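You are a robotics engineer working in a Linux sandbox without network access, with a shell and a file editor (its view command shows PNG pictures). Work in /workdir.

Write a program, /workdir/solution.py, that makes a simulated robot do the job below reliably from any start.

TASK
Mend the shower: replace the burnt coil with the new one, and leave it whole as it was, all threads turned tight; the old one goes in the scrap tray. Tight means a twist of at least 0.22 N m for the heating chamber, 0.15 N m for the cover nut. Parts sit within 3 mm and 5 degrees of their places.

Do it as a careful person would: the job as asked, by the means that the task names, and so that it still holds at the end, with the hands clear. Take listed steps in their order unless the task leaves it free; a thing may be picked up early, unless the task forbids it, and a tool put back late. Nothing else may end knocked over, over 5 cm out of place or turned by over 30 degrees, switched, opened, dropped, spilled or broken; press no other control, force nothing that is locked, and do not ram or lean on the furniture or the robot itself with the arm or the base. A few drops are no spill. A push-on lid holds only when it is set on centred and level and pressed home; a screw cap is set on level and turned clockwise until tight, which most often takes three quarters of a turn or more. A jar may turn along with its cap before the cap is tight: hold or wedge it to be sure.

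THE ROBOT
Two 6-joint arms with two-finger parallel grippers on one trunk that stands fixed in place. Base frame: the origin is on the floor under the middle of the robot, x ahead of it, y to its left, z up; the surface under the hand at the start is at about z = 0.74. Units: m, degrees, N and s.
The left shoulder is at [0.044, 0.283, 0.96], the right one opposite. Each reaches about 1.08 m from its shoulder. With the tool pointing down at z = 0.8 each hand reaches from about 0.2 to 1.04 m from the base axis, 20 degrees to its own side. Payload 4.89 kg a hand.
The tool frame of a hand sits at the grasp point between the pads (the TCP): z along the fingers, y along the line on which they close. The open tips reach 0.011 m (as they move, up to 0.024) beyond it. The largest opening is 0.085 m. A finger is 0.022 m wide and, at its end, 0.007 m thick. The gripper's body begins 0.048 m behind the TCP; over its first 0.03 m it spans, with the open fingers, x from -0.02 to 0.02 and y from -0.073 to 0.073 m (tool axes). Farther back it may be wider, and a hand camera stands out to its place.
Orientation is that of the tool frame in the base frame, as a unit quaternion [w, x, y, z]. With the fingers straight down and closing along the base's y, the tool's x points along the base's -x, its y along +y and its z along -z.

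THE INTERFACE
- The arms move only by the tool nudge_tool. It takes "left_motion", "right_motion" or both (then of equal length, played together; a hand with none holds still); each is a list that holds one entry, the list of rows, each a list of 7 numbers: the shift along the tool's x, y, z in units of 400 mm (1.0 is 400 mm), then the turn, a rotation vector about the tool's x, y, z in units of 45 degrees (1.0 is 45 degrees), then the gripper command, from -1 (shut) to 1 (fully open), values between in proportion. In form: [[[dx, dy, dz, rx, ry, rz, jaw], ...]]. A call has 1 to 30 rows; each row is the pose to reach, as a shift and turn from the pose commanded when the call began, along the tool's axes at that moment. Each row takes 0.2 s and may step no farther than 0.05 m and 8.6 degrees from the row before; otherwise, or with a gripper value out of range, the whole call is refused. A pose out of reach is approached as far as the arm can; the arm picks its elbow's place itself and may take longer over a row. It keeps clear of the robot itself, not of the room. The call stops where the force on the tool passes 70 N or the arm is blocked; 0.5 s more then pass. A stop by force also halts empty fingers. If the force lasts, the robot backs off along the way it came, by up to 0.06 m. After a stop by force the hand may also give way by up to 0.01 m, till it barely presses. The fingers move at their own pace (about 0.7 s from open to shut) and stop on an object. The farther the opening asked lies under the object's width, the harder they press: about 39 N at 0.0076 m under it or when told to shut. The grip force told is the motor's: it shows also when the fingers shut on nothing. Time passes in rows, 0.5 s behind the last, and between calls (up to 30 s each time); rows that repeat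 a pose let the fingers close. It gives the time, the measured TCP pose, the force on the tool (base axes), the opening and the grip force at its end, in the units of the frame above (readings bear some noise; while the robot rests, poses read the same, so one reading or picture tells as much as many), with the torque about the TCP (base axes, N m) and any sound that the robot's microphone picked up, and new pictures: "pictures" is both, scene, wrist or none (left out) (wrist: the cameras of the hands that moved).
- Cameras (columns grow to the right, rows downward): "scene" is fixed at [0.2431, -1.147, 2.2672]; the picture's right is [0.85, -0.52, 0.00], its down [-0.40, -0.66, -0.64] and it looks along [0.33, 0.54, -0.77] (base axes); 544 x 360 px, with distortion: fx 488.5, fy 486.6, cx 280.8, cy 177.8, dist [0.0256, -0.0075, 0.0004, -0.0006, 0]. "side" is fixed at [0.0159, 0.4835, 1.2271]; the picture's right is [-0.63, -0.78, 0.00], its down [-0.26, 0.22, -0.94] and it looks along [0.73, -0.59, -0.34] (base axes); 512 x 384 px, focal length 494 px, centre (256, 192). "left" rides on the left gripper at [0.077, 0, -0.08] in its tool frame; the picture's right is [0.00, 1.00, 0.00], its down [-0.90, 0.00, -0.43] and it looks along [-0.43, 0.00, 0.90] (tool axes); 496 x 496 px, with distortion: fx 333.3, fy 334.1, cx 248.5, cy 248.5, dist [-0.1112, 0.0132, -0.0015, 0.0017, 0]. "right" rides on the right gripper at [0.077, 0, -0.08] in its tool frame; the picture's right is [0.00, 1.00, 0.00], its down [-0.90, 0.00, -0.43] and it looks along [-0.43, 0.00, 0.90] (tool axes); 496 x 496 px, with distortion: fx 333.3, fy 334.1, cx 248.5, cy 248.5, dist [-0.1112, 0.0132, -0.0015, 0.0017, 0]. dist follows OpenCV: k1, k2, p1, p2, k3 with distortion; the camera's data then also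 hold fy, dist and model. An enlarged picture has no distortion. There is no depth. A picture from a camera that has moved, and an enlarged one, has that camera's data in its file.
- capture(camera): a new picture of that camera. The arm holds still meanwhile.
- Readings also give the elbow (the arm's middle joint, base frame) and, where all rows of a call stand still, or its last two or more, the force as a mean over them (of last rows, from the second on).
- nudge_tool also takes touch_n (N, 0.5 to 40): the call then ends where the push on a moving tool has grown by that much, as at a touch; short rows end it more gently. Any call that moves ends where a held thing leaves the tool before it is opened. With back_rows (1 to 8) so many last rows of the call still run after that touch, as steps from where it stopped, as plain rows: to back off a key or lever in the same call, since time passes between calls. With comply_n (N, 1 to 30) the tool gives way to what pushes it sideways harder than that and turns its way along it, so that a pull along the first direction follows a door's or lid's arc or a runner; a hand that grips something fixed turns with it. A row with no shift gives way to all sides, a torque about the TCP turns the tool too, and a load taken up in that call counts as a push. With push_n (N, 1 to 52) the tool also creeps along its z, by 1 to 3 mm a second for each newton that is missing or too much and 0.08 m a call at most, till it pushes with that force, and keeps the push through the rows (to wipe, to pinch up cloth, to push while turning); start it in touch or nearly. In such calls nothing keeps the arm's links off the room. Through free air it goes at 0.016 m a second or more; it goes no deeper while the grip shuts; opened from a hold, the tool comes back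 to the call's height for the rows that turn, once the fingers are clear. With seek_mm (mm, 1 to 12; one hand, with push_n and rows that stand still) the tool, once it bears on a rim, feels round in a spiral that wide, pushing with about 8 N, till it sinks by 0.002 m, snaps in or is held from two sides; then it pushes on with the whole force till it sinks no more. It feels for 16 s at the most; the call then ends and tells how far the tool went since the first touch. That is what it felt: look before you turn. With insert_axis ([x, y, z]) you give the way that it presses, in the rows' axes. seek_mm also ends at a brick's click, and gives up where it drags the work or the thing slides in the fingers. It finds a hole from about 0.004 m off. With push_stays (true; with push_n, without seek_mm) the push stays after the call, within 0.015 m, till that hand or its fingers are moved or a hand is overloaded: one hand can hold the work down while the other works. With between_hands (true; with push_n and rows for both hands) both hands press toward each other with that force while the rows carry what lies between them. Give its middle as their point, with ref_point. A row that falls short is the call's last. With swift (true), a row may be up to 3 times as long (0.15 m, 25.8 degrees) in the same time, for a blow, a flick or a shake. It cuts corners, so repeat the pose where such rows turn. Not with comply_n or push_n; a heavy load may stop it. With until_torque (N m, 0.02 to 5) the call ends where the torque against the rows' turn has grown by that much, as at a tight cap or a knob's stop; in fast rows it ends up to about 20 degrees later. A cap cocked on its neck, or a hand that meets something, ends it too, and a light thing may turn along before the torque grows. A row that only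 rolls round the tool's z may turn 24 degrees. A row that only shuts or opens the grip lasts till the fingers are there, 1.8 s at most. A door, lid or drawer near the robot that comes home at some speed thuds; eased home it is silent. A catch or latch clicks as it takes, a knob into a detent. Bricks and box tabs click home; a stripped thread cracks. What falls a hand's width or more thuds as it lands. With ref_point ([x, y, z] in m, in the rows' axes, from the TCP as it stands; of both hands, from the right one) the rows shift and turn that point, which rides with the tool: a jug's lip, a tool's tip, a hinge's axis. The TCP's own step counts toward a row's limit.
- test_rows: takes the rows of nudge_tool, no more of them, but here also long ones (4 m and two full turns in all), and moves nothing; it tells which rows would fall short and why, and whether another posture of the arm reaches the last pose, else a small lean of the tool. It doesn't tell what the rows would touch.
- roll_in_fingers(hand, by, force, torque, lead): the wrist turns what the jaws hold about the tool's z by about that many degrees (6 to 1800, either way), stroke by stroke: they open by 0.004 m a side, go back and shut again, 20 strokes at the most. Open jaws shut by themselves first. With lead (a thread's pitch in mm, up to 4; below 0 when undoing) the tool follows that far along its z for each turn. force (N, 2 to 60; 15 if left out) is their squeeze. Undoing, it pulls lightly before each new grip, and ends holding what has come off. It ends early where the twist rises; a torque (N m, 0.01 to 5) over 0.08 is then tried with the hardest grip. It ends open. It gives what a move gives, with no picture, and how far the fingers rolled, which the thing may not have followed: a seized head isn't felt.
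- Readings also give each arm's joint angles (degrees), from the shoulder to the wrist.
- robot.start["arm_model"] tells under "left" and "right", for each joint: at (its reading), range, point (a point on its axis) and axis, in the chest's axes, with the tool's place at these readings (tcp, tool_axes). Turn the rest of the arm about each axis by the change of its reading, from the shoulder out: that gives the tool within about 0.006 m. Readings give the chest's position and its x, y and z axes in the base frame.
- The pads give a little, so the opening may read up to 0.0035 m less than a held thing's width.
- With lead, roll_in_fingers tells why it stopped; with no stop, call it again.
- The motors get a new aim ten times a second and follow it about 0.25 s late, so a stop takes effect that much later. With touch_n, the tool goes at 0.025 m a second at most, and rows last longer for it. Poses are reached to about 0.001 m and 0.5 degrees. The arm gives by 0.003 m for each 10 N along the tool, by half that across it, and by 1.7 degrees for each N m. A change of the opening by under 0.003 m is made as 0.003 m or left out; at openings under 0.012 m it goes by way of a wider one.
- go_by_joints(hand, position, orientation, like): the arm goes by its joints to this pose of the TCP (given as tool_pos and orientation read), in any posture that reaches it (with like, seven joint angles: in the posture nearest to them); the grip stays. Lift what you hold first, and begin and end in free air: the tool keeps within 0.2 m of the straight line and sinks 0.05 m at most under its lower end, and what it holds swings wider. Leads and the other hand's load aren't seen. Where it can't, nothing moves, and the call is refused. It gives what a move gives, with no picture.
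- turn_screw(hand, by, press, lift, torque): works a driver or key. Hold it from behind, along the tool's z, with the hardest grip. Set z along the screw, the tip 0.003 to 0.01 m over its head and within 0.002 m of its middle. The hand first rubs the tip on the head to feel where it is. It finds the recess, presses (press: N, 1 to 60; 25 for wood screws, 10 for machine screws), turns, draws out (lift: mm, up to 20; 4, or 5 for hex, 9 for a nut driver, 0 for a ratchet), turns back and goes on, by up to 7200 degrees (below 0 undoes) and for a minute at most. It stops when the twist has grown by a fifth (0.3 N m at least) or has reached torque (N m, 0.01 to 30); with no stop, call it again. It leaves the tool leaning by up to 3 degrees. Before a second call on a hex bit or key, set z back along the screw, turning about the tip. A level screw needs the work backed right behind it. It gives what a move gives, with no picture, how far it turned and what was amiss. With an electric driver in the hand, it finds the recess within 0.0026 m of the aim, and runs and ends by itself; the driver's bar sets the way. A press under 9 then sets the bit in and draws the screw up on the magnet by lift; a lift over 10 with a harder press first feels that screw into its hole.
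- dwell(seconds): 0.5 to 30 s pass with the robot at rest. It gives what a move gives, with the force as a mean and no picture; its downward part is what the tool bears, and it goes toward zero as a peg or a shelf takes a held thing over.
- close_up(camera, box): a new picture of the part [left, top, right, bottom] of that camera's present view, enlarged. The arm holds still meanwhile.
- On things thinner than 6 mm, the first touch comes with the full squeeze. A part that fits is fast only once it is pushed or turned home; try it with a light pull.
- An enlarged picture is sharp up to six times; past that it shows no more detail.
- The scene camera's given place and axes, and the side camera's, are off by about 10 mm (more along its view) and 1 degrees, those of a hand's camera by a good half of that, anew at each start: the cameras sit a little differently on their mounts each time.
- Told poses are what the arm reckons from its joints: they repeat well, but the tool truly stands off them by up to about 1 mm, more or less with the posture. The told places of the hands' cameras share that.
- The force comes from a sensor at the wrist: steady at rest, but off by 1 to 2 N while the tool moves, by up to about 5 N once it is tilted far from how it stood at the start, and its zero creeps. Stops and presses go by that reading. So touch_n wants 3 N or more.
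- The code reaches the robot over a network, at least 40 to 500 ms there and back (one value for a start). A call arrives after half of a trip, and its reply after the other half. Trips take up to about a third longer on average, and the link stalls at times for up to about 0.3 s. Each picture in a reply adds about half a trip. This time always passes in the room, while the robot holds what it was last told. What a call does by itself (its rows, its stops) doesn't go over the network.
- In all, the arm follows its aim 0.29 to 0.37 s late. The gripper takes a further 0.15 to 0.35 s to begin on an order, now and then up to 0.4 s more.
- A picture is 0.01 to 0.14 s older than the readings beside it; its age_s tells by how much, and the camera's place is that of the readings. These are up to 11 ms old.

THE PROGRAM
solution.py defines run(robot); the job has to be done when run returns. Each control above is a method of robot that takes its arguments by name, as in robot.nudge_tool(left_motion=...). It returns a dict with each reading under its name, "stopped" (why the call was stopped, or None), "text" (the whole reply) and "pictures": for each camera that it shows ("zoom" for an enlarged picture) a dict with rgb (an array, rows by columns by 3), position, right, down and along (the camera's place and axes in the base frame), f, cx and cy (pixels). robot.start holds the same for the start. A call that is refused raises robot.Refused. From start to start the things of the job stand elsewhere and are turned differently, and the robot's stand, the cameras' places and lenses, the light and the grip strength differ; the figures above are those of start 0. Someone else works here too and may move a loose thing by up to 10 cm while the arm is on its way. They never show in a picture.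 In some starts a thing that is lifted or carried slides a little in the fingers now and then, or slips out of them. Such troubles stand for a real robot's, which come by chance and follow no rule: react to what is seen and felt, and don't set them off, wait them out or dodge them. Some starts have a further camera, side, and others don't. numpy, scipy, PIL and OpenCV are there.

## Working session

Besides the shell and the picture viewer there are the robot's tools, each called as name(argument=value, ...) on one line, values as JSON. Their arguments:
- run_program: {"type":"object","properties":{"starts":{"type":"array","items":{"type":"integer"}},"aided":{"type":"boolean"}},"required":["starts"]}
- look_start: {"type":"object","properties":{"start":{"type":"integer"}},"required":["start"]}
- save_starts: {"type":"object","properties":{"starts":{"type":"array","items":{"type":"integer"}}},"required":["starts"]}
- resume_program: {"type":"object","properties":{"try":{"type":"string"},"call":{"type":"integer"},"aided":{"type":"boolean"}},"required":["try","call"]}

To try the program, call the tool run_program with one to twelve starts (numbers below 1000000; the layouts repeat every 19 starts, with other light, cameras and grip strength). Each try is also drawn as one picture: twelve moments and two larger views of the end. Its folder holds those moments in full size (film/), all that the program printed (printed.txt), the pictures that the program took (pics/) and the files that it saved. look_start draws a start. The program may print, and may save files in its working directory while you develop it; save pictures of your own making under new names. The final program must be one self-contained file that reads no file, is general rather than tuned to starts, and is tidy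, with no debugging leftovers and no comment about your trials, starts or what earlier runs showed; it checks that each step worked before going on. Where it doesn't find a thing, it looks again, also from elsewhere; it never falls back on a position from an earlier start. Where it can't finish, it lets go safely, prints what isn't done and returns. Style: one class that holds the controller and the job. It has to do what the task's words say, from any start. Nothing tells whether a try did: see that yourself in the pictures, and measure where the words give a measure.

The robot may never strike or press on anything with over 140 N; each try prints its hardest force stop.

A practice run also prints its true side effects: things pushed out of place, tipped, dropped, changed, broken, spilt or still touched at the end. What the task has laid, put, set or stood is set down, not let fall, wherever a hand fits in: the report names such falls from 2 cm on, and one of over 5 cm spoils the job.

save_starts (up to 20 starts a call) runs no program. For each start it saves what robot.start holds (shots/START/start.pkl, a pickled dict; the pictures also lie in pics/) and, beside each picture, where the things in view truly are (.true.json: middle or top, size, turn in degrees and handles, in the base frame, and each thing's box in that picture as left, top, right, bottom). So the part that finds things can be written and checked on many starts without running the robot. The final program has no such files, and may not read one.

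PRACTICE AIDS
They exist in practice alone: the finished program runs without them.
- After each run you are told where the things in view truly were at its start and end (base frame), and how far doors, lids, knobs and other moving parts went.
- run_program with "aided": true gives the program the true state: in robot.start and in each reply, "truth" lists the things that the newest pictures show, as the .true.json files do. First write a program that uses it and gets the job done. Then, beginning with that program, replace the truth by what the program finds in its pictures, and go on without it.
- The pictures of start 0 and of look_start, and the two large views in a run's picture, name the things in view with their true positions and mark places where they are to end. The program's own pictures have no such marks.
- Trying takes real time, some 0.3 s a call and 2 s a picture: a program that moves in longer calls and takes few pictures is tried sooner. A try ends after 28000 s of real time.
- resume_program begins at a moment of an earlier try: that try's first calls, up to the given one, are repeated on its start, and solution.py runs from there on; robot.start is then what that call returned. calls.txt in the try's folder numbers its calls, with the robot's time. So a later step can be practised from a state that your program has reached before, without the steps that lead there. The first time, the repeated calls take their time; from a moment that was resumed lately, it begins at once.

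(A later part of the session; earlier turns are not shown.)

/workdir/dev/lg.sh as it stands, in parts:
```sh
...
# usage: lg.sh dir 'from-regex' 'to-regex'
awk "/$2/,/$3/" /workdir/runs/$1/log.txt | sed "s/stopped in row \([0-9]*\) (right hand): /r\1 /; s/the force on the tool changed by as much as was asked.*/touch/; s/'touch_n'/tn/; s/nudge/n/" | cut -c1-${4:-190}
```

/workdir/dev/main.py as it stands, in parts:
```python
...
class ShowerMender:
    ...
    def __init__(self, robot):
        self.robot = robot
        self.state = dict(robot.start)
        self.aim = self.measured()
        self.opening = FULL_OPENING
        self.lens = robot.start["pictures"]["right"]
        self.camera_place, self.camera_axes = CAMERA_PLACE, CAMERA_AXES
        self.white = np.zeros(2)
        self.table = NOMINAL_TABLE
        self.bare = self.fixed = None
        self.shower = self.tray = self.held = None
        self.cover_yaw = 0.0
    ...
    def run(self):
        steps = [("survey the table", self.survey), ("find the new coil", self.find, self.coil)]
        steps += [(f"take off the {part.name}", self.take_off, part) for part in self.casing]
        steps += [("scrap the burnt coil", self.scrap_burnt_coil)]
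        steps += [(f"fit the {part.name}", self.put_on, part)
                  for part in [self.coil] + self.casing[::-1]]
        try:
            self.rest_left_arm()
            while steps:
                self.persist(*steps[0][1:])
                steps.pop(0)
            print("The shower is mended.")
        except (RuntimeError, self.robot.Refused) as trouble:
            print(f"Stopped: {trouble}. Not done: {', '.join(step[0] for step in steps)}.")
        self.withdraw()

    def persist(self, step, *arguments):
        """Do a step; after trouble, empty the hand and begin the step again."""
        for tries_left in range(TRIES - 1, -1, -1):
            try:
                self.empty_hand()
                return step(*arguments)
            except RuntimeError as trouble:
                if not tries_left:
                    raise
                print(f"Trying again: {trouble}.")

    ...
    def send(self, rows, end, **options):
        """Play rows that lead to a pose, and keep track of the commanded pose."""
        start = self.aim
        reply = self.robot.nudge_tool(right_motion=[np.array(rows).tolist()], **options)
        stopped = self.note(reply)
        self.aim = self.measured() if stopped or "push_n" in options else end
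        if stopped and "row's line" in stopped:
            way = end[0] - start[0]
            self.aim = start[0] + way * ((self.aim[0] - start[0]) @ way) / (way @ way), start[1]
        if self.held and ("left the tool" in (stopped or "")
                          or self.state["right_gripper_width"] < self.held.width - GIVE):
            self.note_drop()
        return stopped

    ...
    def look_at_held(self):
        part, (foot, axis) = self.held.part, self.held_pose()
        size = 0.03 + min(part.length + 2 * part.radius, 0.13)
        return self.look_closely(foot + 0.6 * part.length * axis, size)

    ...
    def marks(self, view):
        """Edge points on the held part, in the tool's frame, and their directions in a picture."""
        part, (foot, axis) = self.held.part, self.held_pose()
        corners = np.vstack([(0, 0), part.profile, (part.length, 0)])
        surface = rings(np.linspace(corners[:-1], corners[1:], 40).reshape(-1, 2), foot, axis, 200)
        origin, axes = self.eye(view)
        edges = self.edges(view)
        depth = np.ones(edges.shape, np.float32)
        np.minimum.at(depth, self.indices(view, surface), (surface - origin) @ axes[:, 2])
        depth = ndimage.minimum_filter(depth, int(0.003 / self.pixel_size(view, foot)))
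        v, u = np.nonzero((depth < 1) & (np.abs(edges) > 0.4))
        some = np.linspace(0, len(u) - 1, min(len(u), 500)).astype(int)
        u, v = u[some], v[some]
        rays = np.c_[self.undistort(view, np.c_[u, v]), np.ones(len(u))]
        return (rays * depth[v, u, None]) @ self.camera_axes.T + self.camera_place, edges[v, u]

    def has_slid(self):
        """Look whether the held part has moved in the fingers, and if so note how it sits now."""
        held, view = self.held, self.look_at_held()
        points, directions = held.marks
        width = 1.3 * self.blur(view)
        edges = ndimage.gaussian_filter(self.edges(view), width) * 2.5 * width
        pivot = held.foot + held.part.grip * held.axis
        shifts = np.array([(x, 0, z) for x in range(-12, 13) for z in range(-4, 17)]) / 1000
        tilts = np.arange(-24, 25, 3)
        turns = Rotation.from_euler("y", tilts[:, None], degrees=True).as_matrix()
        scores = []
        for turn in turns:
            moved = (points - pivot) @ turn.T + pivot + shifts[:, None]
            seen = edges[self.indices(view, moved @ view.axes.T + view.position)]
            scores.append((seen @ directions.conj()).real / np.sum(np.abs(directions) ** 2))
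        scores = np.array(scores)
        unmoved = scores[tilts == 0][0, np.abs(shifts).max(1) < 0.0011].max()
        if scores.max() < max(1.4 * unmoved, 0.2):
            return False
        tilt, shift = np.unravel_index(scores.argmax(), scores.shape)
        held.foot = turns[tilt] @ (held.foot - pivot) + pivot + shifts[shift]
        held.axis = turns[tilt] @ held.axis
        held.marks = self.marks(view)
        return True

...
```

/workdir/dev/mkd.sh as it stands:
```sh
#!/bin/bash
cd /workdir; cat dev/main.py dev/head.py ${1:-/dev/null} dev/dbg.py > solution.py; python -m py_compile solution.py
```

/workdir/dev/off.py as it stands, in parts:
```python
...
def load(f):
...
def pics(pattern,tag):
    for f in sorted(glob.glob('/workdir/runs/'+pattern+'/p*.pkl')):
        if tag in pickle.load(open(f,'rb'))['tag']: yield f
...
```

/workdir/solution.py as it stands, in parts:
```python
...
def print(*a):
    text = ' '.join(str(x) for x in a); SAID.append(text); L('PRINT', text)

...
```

run_program(starts=[131,132,158,159,160,161,162,163,164,165,166,167], aided=true)

```text
start 131: the program ran to its end; ended at 720 s after 343 calls; force stops 0; side effects: none; picture: runs/029_start131/film.png
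truly, at the start (base frame, m): spray cover middle [0.86, -0.2, 0.859], turned -90.0 degrees; rubber washer middle [0.86, -0.2, 0.907], turned -90.0 degrees; new coil middle [0.788, -0.39, 0.753], turned -51.0 degrees; cover nut middle [0.86, -0.2, 0.921], turned -90.0 degrees; shower scrap top [0.82, 0.13, 0.744], turned -90.0 degrees
truly, at the end (base frame, m): spray cover middle [0.86, -0.2, 0.859], turned -90.0 degrees; rubber washer middle [0.86, -0.2, 0.907], turned -28.0 degrees; new coil middle [0.86, -0.2, 0.834], turned -137.0 degrees; heating chamber middle [0.86, -0.2, 0.869], turned 149.0 degrees; cover nut middle [0.86, -0.2, 0.921], turned 8.0 degrees; burnt coil middle [0.816, 0.126, 0.769], turned -69.0 degrees; shower scrap top [0.82, 0.13, 0.744], turned -90.0 degrees
t=719.7 calls=343 wall=979 cpu=15 The shower is mended.

start 132: the program ran to its end; ended at 643 s after 335 calls; force stops 0; side effects: none; picture: runs/029_start132/film.png
truly, at the start (base frame, m): spray cover middle [0.76, -0.15, 0.859], turned -90.0 degrees; rubber washer middle [0.76, -0.15, 0.907], turned -90.0 degrees; new coil middle [0.753, -0.27, 0.753], turned 62.0 degrees; cover nut middle [0.76, -0.15, 0.921], turned -90.0 degrees; shower scrap top [0.72, 0.18, 0.744], turned -90.0 degrees
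truly, at the end (base frame, m): spray cover middle [0.761, -0.15, 0.859], turned -90.0 degrees; rubber washer middle [0.76, -0.15, 0.907], turned -36.0 degrees; new coil middle [0.76, -0.15, 0.834], turned -171.0 degrees; heating chamber middle [0.76, -0.15, 0.869], turned 173.0 degrees; cover nut middle [0.76, -0.15, 0.921], turned 3.0 degrees; burnt coil middle [0.717, 0.176, 0.769], turned -68.0 degrees; shower scrap top [0.72, 0.18, 0.744], turned -90.0 degrees
t=643.0 calls=335 wall=902 cpu=13 The shower is mended.

start 158: the program ran to its end; ended at 773 s after 356 calls; force stops 0; side effects: none; picture: runs/029_start158/film.png
truly, at the start (base frame, m): spray cover middle [0.76, -0.1, 0.859], turned -90.0 degrees; rubber washer middle [0.76, -0.1, 0.907], turned -90.0 degrees; new coil middle [0.58, -0.414, 0.753], turned 63.0 degrees; cover nut middle [0.76, -0.1, 0.921], turned -90.0 degrees; shower scrap top [0.72, 0.23, 0.744], turned -90.0 degrees; scrap tray middle [0.72, 0.23, 0.751], turned -90.0 degrees
truly, at the end (base frame, m): spray cover middle [0.76, -0.1, 0.859], turned -80.0 degrees; rubber washer middle [0.76, -0.1, 0.907], turned -163.0 degrees; new coil middle [0.76, -0.1, 0.834], turned -169.0 degrees; heating chamber middle [0.76, -0.1, 0.869], turned 154.0 degrees; cover nut middle [0.76, -0.1, 0.921], turned 32.0 degrees; burnt coil middle [0.717, 0.226, 0.769], turned -68.0 degrees; shower scrap top [0.72, 0.23, 0.744], turned -90.0 degrees
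t=772.9 calls=356 wall=1051 cpu=16 The shower is mended.

start 159: the program ran to its end; ended at 697 s after 366 calls; force stops 0; side effects: none; picture: runs/029_start159/film.png
truly, at the start (base frame, m): spray cover middle [0.81, -0.25, 0.859], turned -90.0 degrees; rubber washer middle [0.81, -0.25, 0.907], turned -90.0 degrees; new coil middle [0.702, -0.303, 0.753], turned 82.0 degrees; cover nut middle [0.81, -0.25, 0.921], turned -90.0 degrees; shower scrap top [0.77, 0.08, 0.744], turned -90.0 degrees; scrap tray middle [0.77, 0.08, 0.751], turned -90.0 degrees
truly, at the end (base frame, m): spray cover middle [0.81, -0.25, 0.859], turned -93.0 degrees; rubber washer middle [0.81, -0.25, 0.907], turned -92.0 degrees; new coil middle [0.81, -0.25, 0.834], turned 172.0 degrees; heating chamber middle [0.81, -0.25, 0.869], turned 150.0 degrees; cover nut middle [0.81, -0.25, 0.921], turned -21.0 degrees; burnt coil middle [0.764, 0.077, 0.769], turned -67.0 degrees; shower scrap top [0.77, 0.08, 0.744], turned -90.0 degrees
t=697.1 calls=366 wall=1002 cpu=16 The shower is mended.

start 160: the program ran to its end; ended at 571 s after 311 calls; force stops 0; side effects: none; picture: runs/029_start160/film.png
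truly, at the start (base frame, m): spray cover middle [0.76, -0.2, 0.859], turned -90.0 degrees; rubber washer middle [0.76, -0.2, 0.907], turned -90.0 degrees; new coil middle [0.631, -0.482, 0.753], turned -8.0 degrees; cover nut middle [0.76, -0.2, 0.921], turned -90.0 degrees; shower scrap top [0.72, 0.13, 0.744], turned -90.0 degrees; scrap tray middle [0.72, 0.13, 0.751], turned -90.0 degrees
truly, at the end (base frame, m): spray cover middle [0.76, -0.2, 0.859], turned -89.0 degrees; rubber washer middle [0.759, -0.2, 0.907], turned -89.0 degrees; new coil middle [0.76, -0.2, 0.834], turned 178.0 degrees; heating chamber middle [0.76, -0.2, 0.869], turned 151.0 degrees; cover nut middle [0.76, -0.2, 0.921], turned -18.0 degrees; burnt coil middle [0.715, 0.124, 0.769], turned -67.0 degrees; shower scrap top [0.72, 0.13, 0.744], turned -90.0 degrees
t=570.6 calls=311 wall=829 cpu=13 The shower is mended.

start 161: the program ran to its end; ended at 709 s after 371 calls; force stops 0; side effects: none; picture: runs/029_start161/film.png
truly, at the start (base frame, m): spray cover middle [0.81, -0.2, 0.859], turned -90.0 degrees; rubber washer middle [0.81, -0.2, 0.907], turned -90.0 degrees; new coil middle [0.832, -0.395, 0.753], turned 128.0 degrees; cover nut middle [0.81, -0.2, 0.921], turned -90.0 degrees; shower scrap top [0.77, 0.13, 0.744], turned -90.0 degrees
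truly, at the end (base frame, m): spray cover middle [0.81, -0.2, 0.859], turned -90.0 degrees; rubber washer middle [0.809, -0.2, 0.907], turned -91.0 degrees; new coil middle [0.81, -0.2, 0.834], turned -106.0 degrees; heating chamber middle [0.81, -0.2, 0.869], turned 149.0 degrees; cover nut middle [0.81, -0.2, 0.921], turned 161.0 degrees; burnt coil middle [0.766, 0.125, 0.769], turned -68.0 degrees; shower scrap top [0.77, 0.13, 0.744], turned -90.0 degrees
t=708.8 calls=371 wall=946 cpu=16 The shower is mended.

start 162: the program ran to its end; ended at 603 s after 312 calls; force stops 0; side effects: none; picture: runs/029_start162/film.png
truly, at the start (base frame, m): spray cover middle [0.86, -0.2, 0.859], turned -90.0 degrees; rubber washer middle [0.86, -0.2, 0.907], turned -90.0 degrees; new coil middle [0.879, -0.359, 0.753], turned -3.0 degrees; cover nut middle [0.86, -0.2, 0.921], turned -90.0 degrees; shower scrap top [0.82, 0.13, 0.744], turned -90.0 degrees
truly, at the end (base frame, m): spray cover middle [0.861, -0.2, 0.859], turned -90.0 degrees; rubber washer middle [0.86, -0.2, 0.907], turned -91.0 degrees; new coil middle [0.86, -0.2, 0.834], turned 92.0 degrees; heating chamber middle [0.86, -0.2, 0.869], turned -163.0 degrees; cover nut middle [0.86, -0.2, 0.921], turned -17.0 degrees; burnt coil middle [0.816, 0.126, 0.769], turned -69.0 degrees; shower scrap top [0.82, 0.13, 0.744], turned -90.0 degrees
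t=602.8 calls=312 wall=857 cpu=12 The shower is mended.

start 163: the program ran to its end; ended at 595 s after 310 calls; force stops 0; side effects: none; picture: runs/029_start163/film.png
truly, at the start (base frame, m): spray cover middle [0.81, -0.1, 0.859], turned -90.0 degrees; rubber washer middle [0.81, -0.1, 0.907], turned -90.0 degrees; new coil middle [0.758, -0.313, 0.753], turned 80.0 degrees; cover nut middle [0.81, -0.1, 0.921], turned -90.0 degrees; shower scrap top [0.77, 0.23, 0.744], turned -90.0 degrees; scrap tray middle [0.77, 0.23, 0.751], turned -90.0 degrees
truly, at the end (base frame, m): spray cover middle [0.811, -0.101, 0.859], turned -90.0 degrees; rubber washer middle [0.81, -0.1, 0.907], turned -32.0 degrees; new coil middle [0.81, -0.1, 0.834], turned -169.0 degrees; heating chamber middle [0.81, -0.1, 0.869], turned 148.0 degrees; cover nut middle [0.81, -0.1, 0.921], turned -26.0 degrees; shower scrap top [0.77, 0.23, 0.744], turned -90.0 degrees
t=594.7 calls=310 wall=859 cpu=12 The shower is mended.

start 164: the program ran to its end; ended at 596 s after 326 calls; force stops 0; side effects: none; picture: runs/029_start164/film.png
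truly, at the start (base frame, m): spray cover middle [0.76, -0.2, 0.859], turned -90.0 degrees; rubber washer middle [0.76, -0.2, 0.907], turned -90.0 degrees; new coil middle [0.744, -0.423, 0.753], turned -131.0 degrees; cover nut middle [0.76, -0.2, 0.921], turned -90.0 degrees; shower scrap top [0.72, 0.13, 0.744], turned -90.0 degrees
truly, at the end (base frame, m): spray cover middle [0.76, -0.2, 0.859], turned -93.0 degrees; rubber washer middle [0.76, -0.2, 0.907], turned -61.0 degrees; new coil middle [0.76, -0.2, 0.834], turned 178.0 degrees; heating chamber middle [0.76, -0.2, 0.869], turned 153.0 degrees; cover nut middle [0.76, -0.2, 0.921], turned -22.0 degrees; burnt coil middle [0.716, 0.124, 0.769], turned -66.0 degrees; shower scrap top [0.72, 0.13, 0.744], turned -90.0 degrees
t=596.1 calls=326 wall=866 cpu=14 The shower is mended.

start 165: the program ran to its end; ended at 690 s after 366 calls; force stops 0; side effects: none; picture: runs/029_start165/film.png
truly, at the start (base frame, m): spray cover middle [0.81, -0.1, 0.859], turned -90.0 degrees; rubber washer middle [0.81, -0.1, 0.907], turned -90.0 degrees; new coil middle [0.661, -0.391, 0.753], turned -34.0 degrees; cover nut middle [0.81, -0.1, 0.921], turned -90.0 degrees; shower scrap top [0.77, 0.23, 0.744], turned -90.0 degrees
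truly, at the end (base frame, m): spray cover middle [0.81, -0.1, 0.859], turned -90.0 degrees; rubber washer middle [0.81, -0.1, 0.907], turned -32.0 degrees; new coil middle [0.81, -0.1, 0.834], turned -166.0 degrees; heating chamber middle [0.81, -0.1, 0.869], turned 167.0 degrees; cover nut middle [0.81, -0.1, 0.921], turned -8.0 degrees; burnt coil middle [0.769, 0.226, 0.769], turned -69.0 degrees; shower scrap top [0.77, 0.23, 0.744], turned -90.0 degrees
t=689.9 calls=366 wall=943 cpu=14 The shower is mended.

start 166: the program ran to its end; ended at 677 s after 344 calls; force stops 0; side effects: none; picture: runs/029_start166/film.png
truly, at the start (base frame, m): spray cover middle [0.91, -0.2, 0.859], turned -90.0 degrees; rubber washer middle [0.91, -0.2, 0.907], turned -90.0 degrees; new coil middle [0.913, -0.537, 0.753], turned -12.0 degrees; cover nut middle [0.91, -0.2, 0.921], turned -90.0 degrees; shower scrap top [0.87, 0.13, 0.744], turned -90.0 degrees
truly, at the end (base frame, m): spray cover middle [0.91, -0.201, 0.859], turned -90.0 degrees; rubber washer middle [0.909, -0.2, 0.907], turned -98.0 degrees; new coil middle [0.91, -0.2, 0.834], turned 177.0 degrees; heating chamber middle [0.91, -0.2, 0.869], turned 152.0 degrees; cover nut middle [0.91, -0.2, 0.921], turned -23.0 degrees; burnt coil middle [0.866, 0.127, 0.769], turned -69.0 degrees; shower scrap top [0.87, 0.13, 0.744], turned -90.0 degrees
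t=676.7 calls=344 wall=987 cpu=14 The shower is mended.

start 167: the program ran to its end; ended at 602 s after 320 calls; force stops 0; side effects: none; picture: runs/029_start167/film.png
truly, at the start (base frame, m): spray cover middle [0.81, -0.15, 0.859], turned -90.0 degrees; rubber washer middle [0.81, -0.15, 0.907], turned -90.0 degrees; new coil middle [0.8, -0.45, 0.753], turned -172.0 degrees; cover nut middle [0.81, -0.15, 0.921], turned -90.0 degrees; shower scrap top [0.77, 0.18, 0.744], turned -90.0 degrees
truly, at the end (base frame, m): spray cover middle [0.81, -0.15, 0.859], turned -91.0 degrees; rubber washer middle [0.81, -0.151, 0.907], turned -32.0 degrees; new coil middle [0.81, -0.15, 0.834], turned -179.0 degrees; heating chamber middle [0.81, -0.15, 0.869], turned 169.0 degrees; cover nut middle [0.81, -0.15, 0.921], turned -13.0 degrees; burnt coil middle [0.765, 0.176, 0.769], turned -68.0 degrees; shower scrap top [0.77, 0.18, 0.744], turned -90.0 degrees
t=602.0 calls=320 wall=851 cpu=13 The shower is mended.
```

```bash
cd /workdir; ls runs | tail -3; python dev/sm.py 029 40 | grep -v "inhand\|slipped out" | cut -c1-130
```

```text
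029_start165
029_start166
029_start167
029_start131 OK
   take_off(rubber washer) DROP rubber washer down 10 from 26 at [12.4, -15.7, 3.4] tilt 0 True
   put_on(rubber washer) DROP rubber washer up 1 from 91 at [-11.7, 14.6, 3.4] tilt 0 True
   put_on(cover nut) DROP cover nut up 4 from 109 at [-2.4, 3.3, 9.4] tilt 0 True
029_start132 OK
   take_off(heating chamber) DROP heating chamber down 21 from 25 at [-4.8, 27.7, 54.6] tilt 0 True
   put_on(heating chamber) DROP heating chamber up 14 from 95 at [11.0, -14.6, 54.6] tilt 0 True
   put_on(rubber washer) DROP rubber washer up 1 from 98 at [-5.1, 12.3, 4.6] tilt 0 True
   put_on(cover nut) DROP cover nut up 4 from 91 at [-10.5, -4.9, 10.6] tilt 0 True
029_start158 OK
   take_off(rubber washer) DROP rubber washer down 10 from 25 at [17.0, -32.8, 4.6] tilt 180 True
   put_on(spray cover) DROP spray cover up 2 from 76 at [-4.8, -50.9, 44.6] tilt 0 True
   put_on(cover nut) #269 tool; the commanded pose is now the measured one heard: thud
029_start159 OK
   take_off(rubber washer) DROP rubber washer down 10 from 25 at [6.3, -2.1, 4.3] tilt 0 True
   put_on(heating chamber) has_slid -> True
   seek put_on(heating chamber) #210
   seek put_on(heating chamber) #212
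   put_on(heating chamber) Trying again: the heating chamber does not come off.
   put_on(spray cover) DROP spray cover up 2 from 77 at [-9.2, -43.4, 44.3] tilt 0 True
029_start160 OK
029_start161 OK
   put_on(new coil) DROP new coil down 1 from 45 at [20.2, -38.5, 13.8] tilt 90 True
   put_on(new coil) DROP new coil up 2 from 30 at [7.0, 14.1, 13.8] tilt 90 True
   put_on(cover nut) DROP cover nut up 3 from 86 at [-8.5, 6.2, 9.8] tilt 0 True
029_start162 OK
   take_off(spray cover) DROP spray cover down 10 from 25 at [17.8, 23.9, 44.0] tilt 0 True
   take_off(heating chamber) DROP heating chamber down 18 from 43 at [6.2, 29.6, 54.0] tilt 0 True
   put_on(new coil) DROP new coil down 19 from 39 at [-107.8, 97.2, 14.0] tilt 90 True
029_start163 OK
   put_on(rubber washer) DROP rubber washer up 1 from 98 at [-10.8, 15.1, 4.5] tilt 0 True
029_start164 OK
   put_on(spray cover) DROP spray cover up 1 from 51 at [-18.8, -35.3, 45.1] tilt 0 True
029_start165 OK
   take_off(cover nut) DROP cover nut down 21 from 25 at [2.7, -5.4, 10.3] tilt 0 True
   take_off(rubber washer) DROP rubber washer down 9 from 25 at [1.7, -10.0, 18.3] tilt 90 True
   put_on(heating chamber) DROP heating chamber up 2 from 20 at [-12.5, -10.9, 54.3] tilt 0 True
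   put_on(spray cover) DROP spray cover up 1 from 44 at [8.1, -58.6, 44.3] tilt 0 True
   put_on(rubber washer) DROP rubber washer up 1 from 90 at [-8.0, -19.4, 4.3] tilt 180 True
029_start166 OK
   seek put_on(rubber washer) #285
029_start167 OK
   take_off(rubber washer) DROP rubber washer down 9 from 25 at [1.0, -6.1, 4.2] tilt 0 True
   put_on(heating chamber) DROP heating chamber up 2 from 21 at [-6.9, -11.1, 54.2] tilt 0 True
```

```bash
cd /workdir; n=$(grep -n "does not come off" runs/029_start159/log.txt | head -1 | cut -d: -f1); sed -n "$((n-28)),$((n+42))p" runs/029_start159/log.txt | sed "s/stopped in row \([0-9]*\) (right hand): /r\1 /; s/the force on the tool changed by as much as was asked.*/touch/; s/'touch_n'/tn/" | cut -c1-200
```

```text
  #198 t=None close {'box': [127, 99, 373, 346]}
> outline_pose(view, heating chamber)
< outline_pose -> ([0.5604, -0.5002, 0.7396], [0.0, 0.0, 1.0])  
< measure -> True err=[0.4, -0.2, -0.4] truth=[0.56, -0.5, 0.794] yaw=-37.0 tilt=0 fresh=True 
> pick_up(heating chamber)
> seize(heating chamber, ([0.5604, -0.5002, 0.8062], -24.44, 0, 0.0525))
  #199 t=369.2 nudge1  p=[551.3, -496.3, 933.3] F=[1.1, 0.4, -0.7] Tz=0.0 w=71.0 g=0.2 j6=0.1 
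  #200 t=370.4 nudge2  p=[560.5, -500.2, 882.8] F=[0.7, 0.3, -0.5] Tz=0.02 w=71.0 g=0.1 j6=0.1 
  #201 t=371.3 go_by  p=[560.5, -500.1, 882.9] F=[0.3, 0.6, -0.2] Tz=0.01 w=71.0 g=0.1 j6=0.1 
  #202 t=375.3 nudge16 {tn: 6} p=[560.4, -500.3, 806.2] F=[1.1, 0.0, 0.0] Tz=0.01 w=71.0 g=0.0 j6=0.1 
  #203 t=377.6 nudge1  p=[560.4, -500.3, 806.3] F=[1.2, 0.1, 0.0] Tz=0.02 w=51.9 g=39.6 j6=0.1 
  #204 t=None close {'box': [0, 0, 496, 496]}
> mount(heating chamber, 162.8)
  #205 t=383.7 nudge26  p=[809.8, -249.6, 943.1] F=[1.2, 0.0, -1.3] Tz=0.01 w=51.9 g=37.9 j6=-159.8 inhand=[0.2, 0.4, 5.4] tilt=0 
  #206 t=384.7 go_by  p=[809.8, -249.7, 943.1] F=[1.0, -0.3, -1.3] Tz=0.01 w=51.9 g=37.6 j6=-159.7 inhand=[0.2, 0.3, 5.4] tilt=0 
> has_slid()
  #207 t=None close {'box': [0, 0, 496, 496]}
< has_slid -> True  
> feel_into_place(heating chamber)
  #208 t=389.6 nudge19 {tn: 4} p=[809.5, -249.7, 896.4] F=[1.7, -0.1, 0.8] Tz=0.01 w=51.5 g=35.5 j6=-159.8 inhand=[0.5, 0.2, 3.7] tilt=0 STOP r19 touch
  #209 t=390.8 nudge3 {tn: 4} p=[809.5, -249.7, 896.4] F=[1.3, -0.2, 1.2] Tz=0.03 w=51.5 g=35.4 j6=-159.8 inhand=[0.5, 0.2, 3.7] tilt=0 STOP r3 touch
  #210 t=394.9 nudge3 {'push_n': 6, 'seek_mm': 5} p=[809.4, -249.7, 896.4] F=[2.4, 0.3, 0.5] Tz=0.03 w=51.5 g=35.3 j6=-159.8 inhand=[0.5, 0.2, 3.7] tilt=0 STOP r3 it sank and bears again, or is held f
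  #211 t=396.1 nudge3 {tn: 4} p=[809.5, -249.7, 896.4] F=[1.6, 0.0, 0.6] Tz=0.04 w=51.5 g=35.7 j6=-159.8 inhand=[0.4, 0.2, 3.7] tilt=0 STOP r3 touch
  #212 t=400.2 nudge3 {'push_n': 6, 'seek_mm': 5} p=[809.5, -249.7, 896.4] F=[2.4, 0.5, 0.6] Tz=0.04 w=51.5 g=35.2 j6=-159.8 inhand=[0.4, 0.2, 3.7] tilt=0 STOP r3 it sank and bears again, or is held f
  #213 t=401.4 nudge3 {tn: 4} p=[809.5, -249.7, 896.4] F=[1.7, 0.0, 0.1] Tz=0.02 w=51.5 g=35.2 j6=-159.8 inhand=[0.4, 0.2, 3.7] tilt=0 STOP r3 touch
< feel_into_place -> False err=[-249.6, -250.2, -80.4] truth=[0.81, -0.25, 0.874] yaw=151.0 tilt=0 fresh=True 9.0
> lift_off(heating chamber)
  #214 t=402.7 nudge11 {tn: 15} p=[808.6, -249.7, 897.4] F=[1.7, -0.3, -1.1] Tz=0.01 w=51.5 g=35.0 j6=-159.7 inhand=[0.4, 0.2, 3.7] tilt=1 STOP r4 touch
! lift_off: the heating chamber does not come off
! mount: the heating chamber does not come off
! put_on: the heating chamber does not come off
PRINT Trying again: the heating chamber does not come off.
> empty_hand()
  #215 t=404.3 nudge1  p=[809.3, -249.9, 896.8] F=[0.8, -0.2, -0.4] Tz=0.01 w=69.0 g=0.1 j6=-159.7 
> put_on(heating chamber)
> fetch(heating chamber)
> take_off(heating chamber)
> dismount(heating chamber, 0)
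> seize(heating chamber, ([0.8095, -0.2497, 0.8813], -157.2, 0, 0.0525))
  #216 t=405.6 nudge1  p=[809.3, -249.9, 896.8] F=[0.8, -0.1, -0.4] Tz=0.01 w=85.0 g=0.1 j6=-159.7 
  #217 t=412.5 nudge30  p=[809.2, -250.1, 939.9] F=[1.7, 0.0, -1.3] Tz=-0.01 w=85.0 g=0.0 j6=55.8 
  #218 t=416.0 nudge14  p=[809.3, -250.3, 960.8] F=[0.8, -0.2, -1.6] Tz=-0.01 w=85.0 g=0.0 j6=160.2 
  #219 t=417.0 go_by  p=[809.5, -249.3, 961.6] F=[1.2, -0.2, -1.5] Tz=0.0 w=85.0 g=0.0 j6=160.2 
  #220 t=421.0 nudge16 {tn: 6} p=[809.6, -249.6, 881.1] F=[1.5, -0.2, -0.6] Tz=0.02 w=85.0 g=0.0 j6=160.1 
  #221 t=423.4 nudge1  p=[809.7, -249.9, 881.4] F=[1.6, -0.2, -0.5] Tz=0.01 w=52.6 g=39.4 j6=160.1 
> unscrew(heating chamber)
  #222 t=427.2 nudge15  p=[809.7, -249.8, 883.4] F=[0.2, -0.2, -0.7] Tz=-0.53 w=52.3 g=38.6 j6=-159.3 inhand=[0.4, 0.1, -3.3] tilt=0 
  #223 t=428.6 nudge3  p=[809.9, -249.8, 887.5] F=[1.2, -0.6, -1.3] Tz=-0.01 w=51.9 g=38.5 j6=-160.1 inhand=[0.2, 0.1, -3.2] tilt=0 
  #224 t=None close {'box': [1, 1, 496, 496]}
> lift_off(heating chamber)
  #225 t=431.9 nudge12 {tn: 15} p=[809.7, -249.9, 943.5] F=[1.0, 0.2, -1.8] Tz=0.0 w=51.9 g=38.4 j6=-160.0 inhand=[0.4, -0.0, -3.2] tilt=0 
> has_slid()
  #226 t=None close {'box': [1, 1, 496, 496]}
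< has_slid -> False  
> park()
> set_down([0.56, -0.5, 0.7397], -24.44)
  #227 t=438.4 nudge25  p=[559.9, -500.0, 831.4] F=[1.6, 0.8, -1.1] Tz=0.0 w=51.9 g=37.6 j6=0.2 inhand=[-0.0, 0.1, -3.3] tilt=0 
> has_slid()
  #228 t=None close {'box': [1, 1, 496, 496]}
< has_slid -> False  
  #229 t=441.9 nudge17 {tn: 4} p=[560.0, -500.0, 803.3] F=[1.3, -0.1, 0.6] Tz=0.01 w=51.9 g=38.0 j6=0.2 inhand=[0.1, 0.0, -3.4] tilt=0 STOP r12 touch
  #230 t=443.0 nudge8 {tn: 4} p=[560.0, -500.0, 803.3] F=[1.2, -0.3, 0.7] Tz=0.01 w=51.9 g=38.4 j6=0.2 inhand=[0.1, 0.0, -3.4] tilt=0 STOP r3 touch
  #231 t=444.4 nudge1  p=[560.0, -500.0, 803.3] F=[1.1, -0.2, -0.1] Tz=0.01 w=68.3 g=0.0 j6=0.2 
> find(heating chamber)
> measure(heating chamber, [0.5601, -0.5001, 0.7906])
  #232 t=445.8 nudge1  p=[560.0, -500.0, 803.3] F=[1.5, -0.4, -0.1] Tz=0.01 w=85.0 g=0.0 j6=0.2 
  #233 t=447.8 nudge6  p=[550.5, -496.2, 932.6] F=[1.6, 0.0, -0.9] Tz=-0.02 w=85.0 g=0.0 j6=0.2 
  #234 t=None close {'box': [129, 100, 373, 344]}
> outline_pose(view, heating chamber)
< outline_pose -> ([0.5601, -0.5003, 0.7396], [0.0, 0.0, 1.0])  
< measure -> True err=[0.1, -0.3, -0.4] truth=[0.56, -0.5, 0.794] yaw=-34.0 tilt=0 fresh=True 
```

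```bash
cd /workdir; python - <<'E'
p='dev/main.py'; s=open(p).read()
def rep(a,b,n=1):
    global s
    assert s.count(a)==n,(a,s.count(a)); s=s.replace(a,b)
rep("""        self.robot = robot
""","""        self.robot = robot
        self.troubles = RuntimeError, ValueError, cv2.error, robot.Refused
""")
rep("except (RuntimeError, self.robot.Refused) as trouble:","except self.troubles as trouble:",2)
rep("            except RuntimeError as trouble:","            except self.troubles as trouble:")
rep("""            self.aim = start[0] + way * ((self.aim[0] - start[0]) @ way) / (way @ way), start[1]
""","""            share = (self.aim[0] - start[0]) @ way / max(way @ way, 1e-12)
            self.aim = start[0] + share * way, start[1]
""")
rep("""        some = np.linspace(0, len(u) - 1,""","""        if len(u) < 20:
            return None
        some = np.linspace(0, len(u) - 1,""")
rep("""        held, view = self.held, self.look_at_held()
""","""        if self.held.marks is None:
            return False
        held, view = self.held, self.look_at_held()
""")
open(p,'w').write(s)
E
cd dev; cat > t18.py <<'E'
from off import *
from collections import defaultdict
C=defaultdict(list)
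for f in pics('02[89]_start*','has_slid'):
    m,v=load(f)
    if m.held and 'dist' not in v.picture:
        k=m.marks(v); C[m.held.part.name].append(0 if k is None else len(k[1]))
for n,c in C.items(): print(n,len(c),np.percentile(c,[0,5,50]))
E
python t18.py; cd ..; cp dev/main.py solution.py; python -m py_compile solution.py; awk 'length>100' solution.py; grep -n "open(\|truth\|pickle\|start [0-9]\|trial" solution.py; sed -n 1,62p solution.py
```

```text
cover nut 74 [500. 500. 500.]
rubber washer 67 [500. 500. 500.]
spray cover 73 [500. 500. 500.]
heating chamber 72 [500. 500. 500.]
burnt coil 49 [500. 500. 500.]
new coil 40 [500. 500. 500.]
"""Mend an electric shower: swap its burnt coil for the new one and close it again.

The right arm does the work and sees with its hand camera.  Lengths are in metres and
angles in degrees.  A hand pose is (position, yaw, lean): the fingers close level, point
straight down at lean 0, and point along the yaw direction as the lean grows.
"""
from types import SimpleNamespace

import cv2
import numpy as np
from scipy import ndimage
from scipy.optimize import least_squares
from scipy.spatial import cKDTree
from scipy.spatial.transform import Rotation

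UP = np.array([0.0, 0.0, 1.0])

# The robot.
ARM_AXIS = np.array([0.06, -0.42, 0.0])
SHOULDER_HEIGHT = 0.96
ARM_LENGTH = 0.817
WRIST_RANGE = 166
FULL_OPENING = 0.085
GIVE = 0.005  # how far the opening may read under the width of a held part
CAMERA_PLACE = np.array([0.077, 0.0, -0.08])
CAMERA_AXES = Rotation.from_euler("zy", [90, -25.5], degrees=True).as_matrix()
LEFT_REST, RIGHT_REST = np.array([0.35, 0.55, 1.15]), np.array([0.5, -0.4, 1.15])

# The map of the table, and the places from which the hand camera surveys it.
NOMINAL_TABLE = 0.74
CELL = 0.004
GRID = np.stack(np.meshgrid(np.arange(0.2, 1.4, CELL), np.arange(-1.0, 0.8, CELL), [0.0],
                            indexing="ij"), -1)[:, :, 0]
LOOKOUTS = [(0.66, -0.45, 1.17), (0.66, -0.2, 1.17), (0.6, 0.08, 1.17)]
FURTHER_LOOKOUTS = [(0.5, -0.1, 1.17), (0.5, -0.6, 1.17), (0.72, -0.6, 1.15), (0.5, 0.25, 1.12)]
# The hand's poses for calibrating on the cover: back from it, above it, turned, leaning.
COVER_VIEWS = [(0.12, 0.19, 0, 0), (0.1, 0.11, 0, 30),
               (0.03, 0.1, 130, 0), (0.03, 0.1, 0, 0), (0.03, 0.1, -130, 0)]

# Colours as (log red/green, log blue/green), measured from white.
TABLE_TINT = np.array([-0.22, -0.17])
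WOOD, RED, BLUE, GREY = (0.27, -0.36), (1.0, 0.0), (-0.75, 0.45), (0.0, 0.03)

# The shower: heights are above the table.
BODY_RADIUS, BODY_HEIGHT = 0.068, 0.083
FITTINGS = [((-0.075, 0.135), (-0.058, 0.058), 0.016),  # its board: along, across, height
            ((0.04, 0.13), (-0.14, 0.0), 0.04),  # its wires
            ((0.0, 0.15), (-0.035, 0.035), 0.07)]  # its pipe
FACE_HEIGHT = 0.150
HOLE_RINGS = np.array([0.027, 0.034, 0.041, 0.047])
SPRAY_HOLES = np.concatenate([
    radius * np.exp(2j * np.pi * (np.arange(count) + ring % 2 / 2) / count)
    for ring, (radius, count) in enumerate(zip(HOLE_RINGS, (20, 26, 32, 38)))])
TRAY_FLOOR = 0.004

# The work.
STROKE = 320  # the wrist's turn between two grips on a thread
SLANT = 45  # the lean at which a coil is put in its socket
LOW_SLANT = 30  # the most that the hand leans forward just above the table
SEATED = 0.0025  # how near to its expected height a part must come to be in its place
TRIES = 8
```

run_program(starts=[1000,1001,1002,1003,1004,1005,1006,1007,1008,1009,1010,1011])

```text
start 1000: the program ran to its end; ended at 684 s after 320 calls; force stops 0; side effects: none; picture: runs/030_start1000/film.png
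truly, at the start (base frame, m): spray cover middle [0.76, -0.2, 0.859], turned -90.0 degrees; rubber washer middle [0.76, -0.2, 0.907], turned -90.0 degrees; new coil middle [0.744, -0.423, 0.753], turned -131.0 degrees; cover nut middle [0.76, -0.2, 0.921], turned -90.0 degrees; shower scrap top [0.72, 0.13, 0.744], turned -90.0 degrees
truly, at the end (base frame, m): spray cover middle [0.76, -0.2, 0.859], turned -91.0 degrees; rubber washer middle [0.759, -0.2, 0.907], turned -90.0 degrees; new coil middle [0.76, -0.2, 0.834], turned -164.0 degrees; heating chamber middle [0.76, -0.2, 0.869], turned 163.0 degrees; cover nut middle [0.76, -0.2, 0.921], turned -19.0 degrees; burnt coil middle [0.716, 0.124, 0.769], turned -67.0 degrees; shower scrap top [0.72, 0.13, 0.744], turned -90.0 degrees
Trying again: the heating chamber slipped out of the fingers.
The shower is mended.

start 1001: the program ran to its end; ended at 644 s after 300 calls; force stops 0; side effects: none; picture: runs/030_start1001/film.png
truly, at the start (base frame, m): spray cover middle [0.81, -0.1, 0.859], turned -90.0 degrees; rubber washer middle [0.81, -0.1, 0.907], turned -90.0 degrees; new coil middle [0.661, -0.391, 0.753], turned -34.0 degrees; cover nut middle [0.81, -0.1, 0.921], turned -90.0 degrees; shower scrap top [0.77, 0.23, 0.744], turned -90.0 degrees
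truly, at the end (base frame, m): spray cover middle [0.81, -0.1, 0.859], turned -84.0 degrees; rubber washer middle [0.809, -0.1, 0.907], turned -84.0 degrees; new coil middle [0.81, -0.1, 0.834], turned -167.0 degrees; heating chamber middle [0.81, -0.1, 0.869], turned 155.0 degrees; cover nut middle [0.81, -0.1, 0.921], turned -21.0 degrees; burnt coil middle [0.769, 0.228, 0.769], turned -70.0 degrees; shower scrap top [0.77, 0.23, 0.744], turned -90.0 degrees
The shower is mended.

start 1002: the program ran to its end; ended at 731 s after 328 calls; force stops 0; side effects: none; picture: runs/030_start1002/film.png
truly, at the start (base frame, m): spray cover middle [0.91, -0.2, 0.859], turned -90.0 degrees; rubber washer middle [0.91, -0.2, 0.907], turned -90.0 degrees; new coil middle [0.913, -0.537, 0.753], turned -12.0 degrees; cover nut middle [0.91, -0.2, 0.921], turned -90.0 degrees; shower scrap top [0.87, 0.13, 0.744], turned -90.0 degrees
truly, at the end (base frame, m): spray cover middle [0.91, -0.2, 0.859], turned -91.0 degrees; rubber washer middle [0.909, -0.2, 0.907], turned -95.0 degrees; new coil middle [0.91, -0.2, 0.834], turned -162.0 degrees; heating chamber middle [0.91, -0.2, 0.869], turned 151.0 degrees; cover nut middle [0.91, -0.2, 0.921], turned -23.0 degrees; burnt coil middle [0.866, 0.13, 0.769], turned -70.0 degrees; shower scrap top [0.87, 0.13, 0.744], turned -90.0 degrees
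Trying again: the spray cover slipped out of the fingers.
The shower is mended.

start 1003: the program ran to its end; ended at 695 s after 312 calls; force stops 0; side effects: none; picture: runs/030_start1003/film.png
truly, at the start (base frame, m): spray cover middle [0.81, -0.15, 0.859], turned -90.0 degrees; rubber washer middle [0.81, -0.15, 0.907], turned -90.0 degrees; new coil middle [0.8, -0.45, 0.753], turned -172.0 degrees; cover nut middle [0.81, -0.15, 0.921], turned -90.0 degrees; shower scrap top [0.77, 0.18, 0.744], turned -90.0 degrees
truly, at the end (base frame, m): spray cover middle [0.811, -0.15, 0.859], turned -91.0 degrees; rubber washer middle [0.809, -0.151, 0.907], turned -91.0 degrees; new coil middle [0.81, -0.15, 0.834], turned -179.0 degrees; heating chamber middle [0.81, -0.15, 0.869], turned 145.0 degrees; cover nut middle [0.81, -0.15, 0.921], turned -25.0 degrees; burnt coil middle [0.764, 0.176, 0.769], turned -68.0 degrees; shower scrap top [0.77, 0.18, 0.744], turned -90.0 degrees
The shower is mended.

start 1004: the program ran to its end; ended at 592 s after 309 calls; force stops 0; side effects: none; picture: runs/030_start1004/film.png
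truly, at the start (base frame, m): spray cover middle [0.86, -0.1, 0.859], turned -90.0 degrees; rubber washer middle [0.86, -0.1, 0.907], turned -90.0 degrees; new coil middle [0.832, -0.392, 0.753], turned -133.0 degrees; cover nut middle [0.86, -0.1, 0.921], turned -90.0 degrees; shower scrap top [0.82, 0.23, 0.744], turned -90.0 degrees
truly, at the end (base frame, m): spray cover middle [0.86, -0.1, 0.859], turned -90.0 degrees; rubber washer middle [0.86, -0.1, 0.907], turned -90.0 degrees; new coil middle [0.86, -0.1, 0.834], turned -156.0 degrees; heating chamber middle [0.86, -0.1, 0.869], turned 148.0 degrees; cover nut middle [0.86, -0.1, 0.921], turned -24.0 degrees; burnt coil middle [0.818, 0.227, 0.769], turned -70.0 degrees; shower scrap top [0.82, 0.23, 0.744], turned -90.0 degrees
The shower is mended.

start 1005: the program ran to its end; ended at 608 s after 310 calls; force stops 0; side effects: none; picture: runs/030_start1005/film.png
truly, at the start (base frame, m): spray cover middle [0.86, -0.2, 0.859], turned -90.0 degrees; rubber washer middle [0.86, -0.2, 0.907], turned -90.0 degrees; new coil middle [0.788, -0.391, 0.753], turned -51.0 degrees; cover nut middle [0.86, -0.2, 0.921], turned -90.0 degrees; shower scrap top [0.82, 0.13, 0.744], turned -90.0 degrees
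truly, at the end (base frame, m): spray cover middle [0.86, -0.2, 0.859], turned -90.0 degrees; rubber washer middle [0.86, -0.2, 0.907], turned -90.0 degrees; new coil middle [0.86, -0.2, 0.834], turned -165.0 degrees; heating chamber middle [0.86, -0.2, 0.869], turned 149.0 degrees; cover nut middle [0.86, -0.2, 0.921], turned -21.0 degrees; burnt coil middle [0.816, 0.125, 0.769], turned -69.0 degrees; shower scrap top [0.82, 0.13, 0.744], turned -90.0 degrees
The shower is mended.

start 1006: the program ran to its end; ended at 655 s after 309 calls; force stops 0; side effects: none; picture: runs/030_start1006/film.png
truly, at the start (base frame, m): spray cover middle [0.76, -0.15, 0.859], turned -90.0 degrees; rubber washer middle [0.76, -0.15, 0.907], turned -90.0 degrees; new coil middle [0.753, -0.27, 0.753], turned 62.0 degrees; cover nut middle [0.76, -0.15, 0.921], turned -90.0 degrees; shower scrap top [0.72, 0.18, 0.744], turned -90.0 degrees
truly, at the end (base frame, m): spray cover middle [0.76, -0.15, 0.859], turned -91.0 degrees; rubber washer middle [0.759, -0.15, 0.907], turned -91.0 degrees; new coil middle [0.76, -0.15, 0.834], turned -170.0 degrees; heating chamber middle [0.76, -0.15, 0.869], turned 146.0 degrees; cover nut middle [0.76, -0.15, 0.921], turned -28.0 degrees; burnt coil middle [0.716, 0.175, 0.769], turned -68.0 degrees; shower scrap top [0.72, 0.18, 0.744], turned -90.0 degrees
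Trying again: the spray cover slipped out of the fingers.
The shower is mended.

start 1007: the program ran to its end; ended at 681 s after 314 calls; force stops 0; side effects: none; picture: runs/030_start1007/film.png
truly, at the start (base frame, m): spray cover middle [0.76, -0.1, 0.859], turned -90.0 degrees; rubber washer middle [0.76, -0.1, 0.907], turned -90.0 degrees; new coil middle [0.783, -0.382, 0.753], turned -135.0 degrees; cover nut middle [0.76, -0.1, 0.921], turned -90.0 degrees; shower scrap top [0.72, 0.23, 0.744], turned -90.0 degrees; scrap tray middle [0.72, 0.23, 0.751], turned -90.0 degrees
truly, at the end (base frame, m): spray cover middle [0.76, -0.1, 0.859], turned -83.0 degrees; rubber washer middle [0.759, -0.1, 0.907], turned -83.0 degrees; new coil middle [0.76, -0.1, 0.834], turned -131.0 degrees; heating chamber middle [0.76, -0.1, 0.869], turned 150.0 degrees; cover nut middle [0.76, -0.1, 0.921], turned -22.0 degrees; burnt coil middle [0.716, 0.226, 0.769], turned -66.0 degrees; shower scrap top [0.72, 0.23, 0.744], turned -90.0 degrees
The shower is mended.

start 1008: the program ran to its end; ended at 581 s after 310 calls; force stops 0; side effects: none; picture: runs/030_start1008/film.png
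truly, at the start (base frame, m): spray cover middle [0.91, -0.2, 0.859], turned -90.0 degrees; rubber washer middle [0.91, -0.2, 0.907], turned -90.0 degrees; new coil middle [0.771, -0.262, 0.753], turned 98.0 degrees; cover nut middle [0.91, -0.2, 0.921], turned -90.0 degrees; shower scrap top [0.87, 0.13, 0.744], turned -90.0 degrees
truly, at the end (base frame, m): spray cover middle [0.91, -0.2, 0.859], turned -89.0 degrees; rubber washer middle [0.909, -0.2, 0.907], turned -92.0 degrees; new coil middle [0.91, -0.2, 0.834], turned 178.0 degrees; heating chamber middle [0.91, -0.2, 0.869], turned 150.0 degrees; cover nut middle [0.91, -0.2, 0.921], turned -4.0 degrees; burnt coil middle [0.867, 0.127, 0.769], turned -70.0 degrees; shower scrap top [0.87, 0.13, 0.744], turned -90.0 degrees
Trying again: the cover nut slipped out of the fingers.
The shower is mended.

start 1009: the program ran to its end; ended at 672 s after 310 calls; force stops 0; side effects: none; picture: runs/030_start1009/film.png
truly, at the start (base frame, m): spray cover middle [0.91, -0.2, 0.859], turned -90.0 degrees; rubber washer middle [0.91, -0.2, 0.907], turned -90.0 degrees; new coil middle [0.821, -0.222, 0.753], turned -100.0 degrees; cover nut middle [0.91, -0.2, 0.921], turned -90.0 degrees; shower scrap top [0.87, 0.13, 0.744], turned -90.0 degrees
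truly, at the end (base frame, m): spray cover middle [0.91, -0.2, 0.859], turned -90.0 degrees; rubber washer middle [0.909, -0.2, 0.907], turned -93.0 degrees; new coil middle [0.91, -0.2, 0.834], turned 176.0 degrees; heating chamber middle [0.91, -0.2, 0.869], turned 149.0 degrees; cover nut middle [0.91, -0.2, 0.921], turned -18.0 degrees; burnt coil middle [0.865, 0.125, 0.769], turned -70.0 degrees; shower scrap top [0.87, 0.13, 0.744], turned -90.0 degrees
The shower is mended.

start 1010: the program ran to its end; ended at 593 s after 308 calls; force stops 0; side effects: none; picture: runs/030_start1010/film.png
truly, at the start (base frame, m): spray cover middle [0.86, -0.2, 0.859], turned -90.0 degrees; rubber washer middle [0.86, -0.2, 0.907], turned -90.0 degrees; new coil middle [0.688, -0.209, 0.753], turned -68.0 degrees; cover nut middle [0.86, -0.2, 0.921], turned -90.0 degrees; shower scrap top [0.82, 0.13, 0.744], turned -90.0 degrees
truly, at the end (base frame, m): spray cover middle [0.86, -0.2, 0.859], turned -90.0 degrees; rubber washer middle [0.86, -0.2, 0.907], turned -94.0 degrees; new coil middle [0.86, -0.2, 0.834], turned -165.0 degrees; heating chamber middle [0.86, -0.2, 0.869], turned 153.0 degrees; cover nut middle [0.86, -0.2, 0.921], turned -19.0 degrees; burnt coil middle [0.816, 0.126, 0.769], turned -70.0 degrees; shower scrap top [0.82, 0.13, 0.744], turned -90.0 degrees
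Trying again: the fingers missed the spray cover.
The shower is mended.

start 1011: the program ran to its end; ended at 695 s after 342 calls; force stops 0; side effects: none; picture: runs/030_start1011/film.png
truly, at the start (base frame, m): spray cover middle [0.86, -0.15, 0.859], turned -90.0 degrees; rubber washer middle [0.86, -0.15, 0.907], turned -90.0 degrees; new coil middle [0.939, -0.348, 0.753], turned -30.0 degrees; cover nut middle [0.86, -0.15, 0.921], turned -90.0 degrees; shower scrap top [0.82, 0.18, 0.744], turned -90.0 degrees
truly, at the end (base frame, m): spray cover middle [0.86, -0.15, 0.859], turned -90.0 degrees; rubber washer middle [0.86, -0.15, 0.907], turned -91.0 degrees; new coil middle [0.86, -0.15, 0.834], turned -160.0 degrees; heating chamber middle [0.86, -0.15, 0.869], turned 145.0 degrees; cover nut middle [0.86, -0.15, 0.921], turned -10.0 degrees; burnt coil middle [0.816, 0.177, 0.769], turned -69.0 degrees; shower scrap top [0.82, 0.18, 0.744], turned -90.0 degrees
Trying again: the cover nut slipped out of the fingers.
The shower is mended.
```

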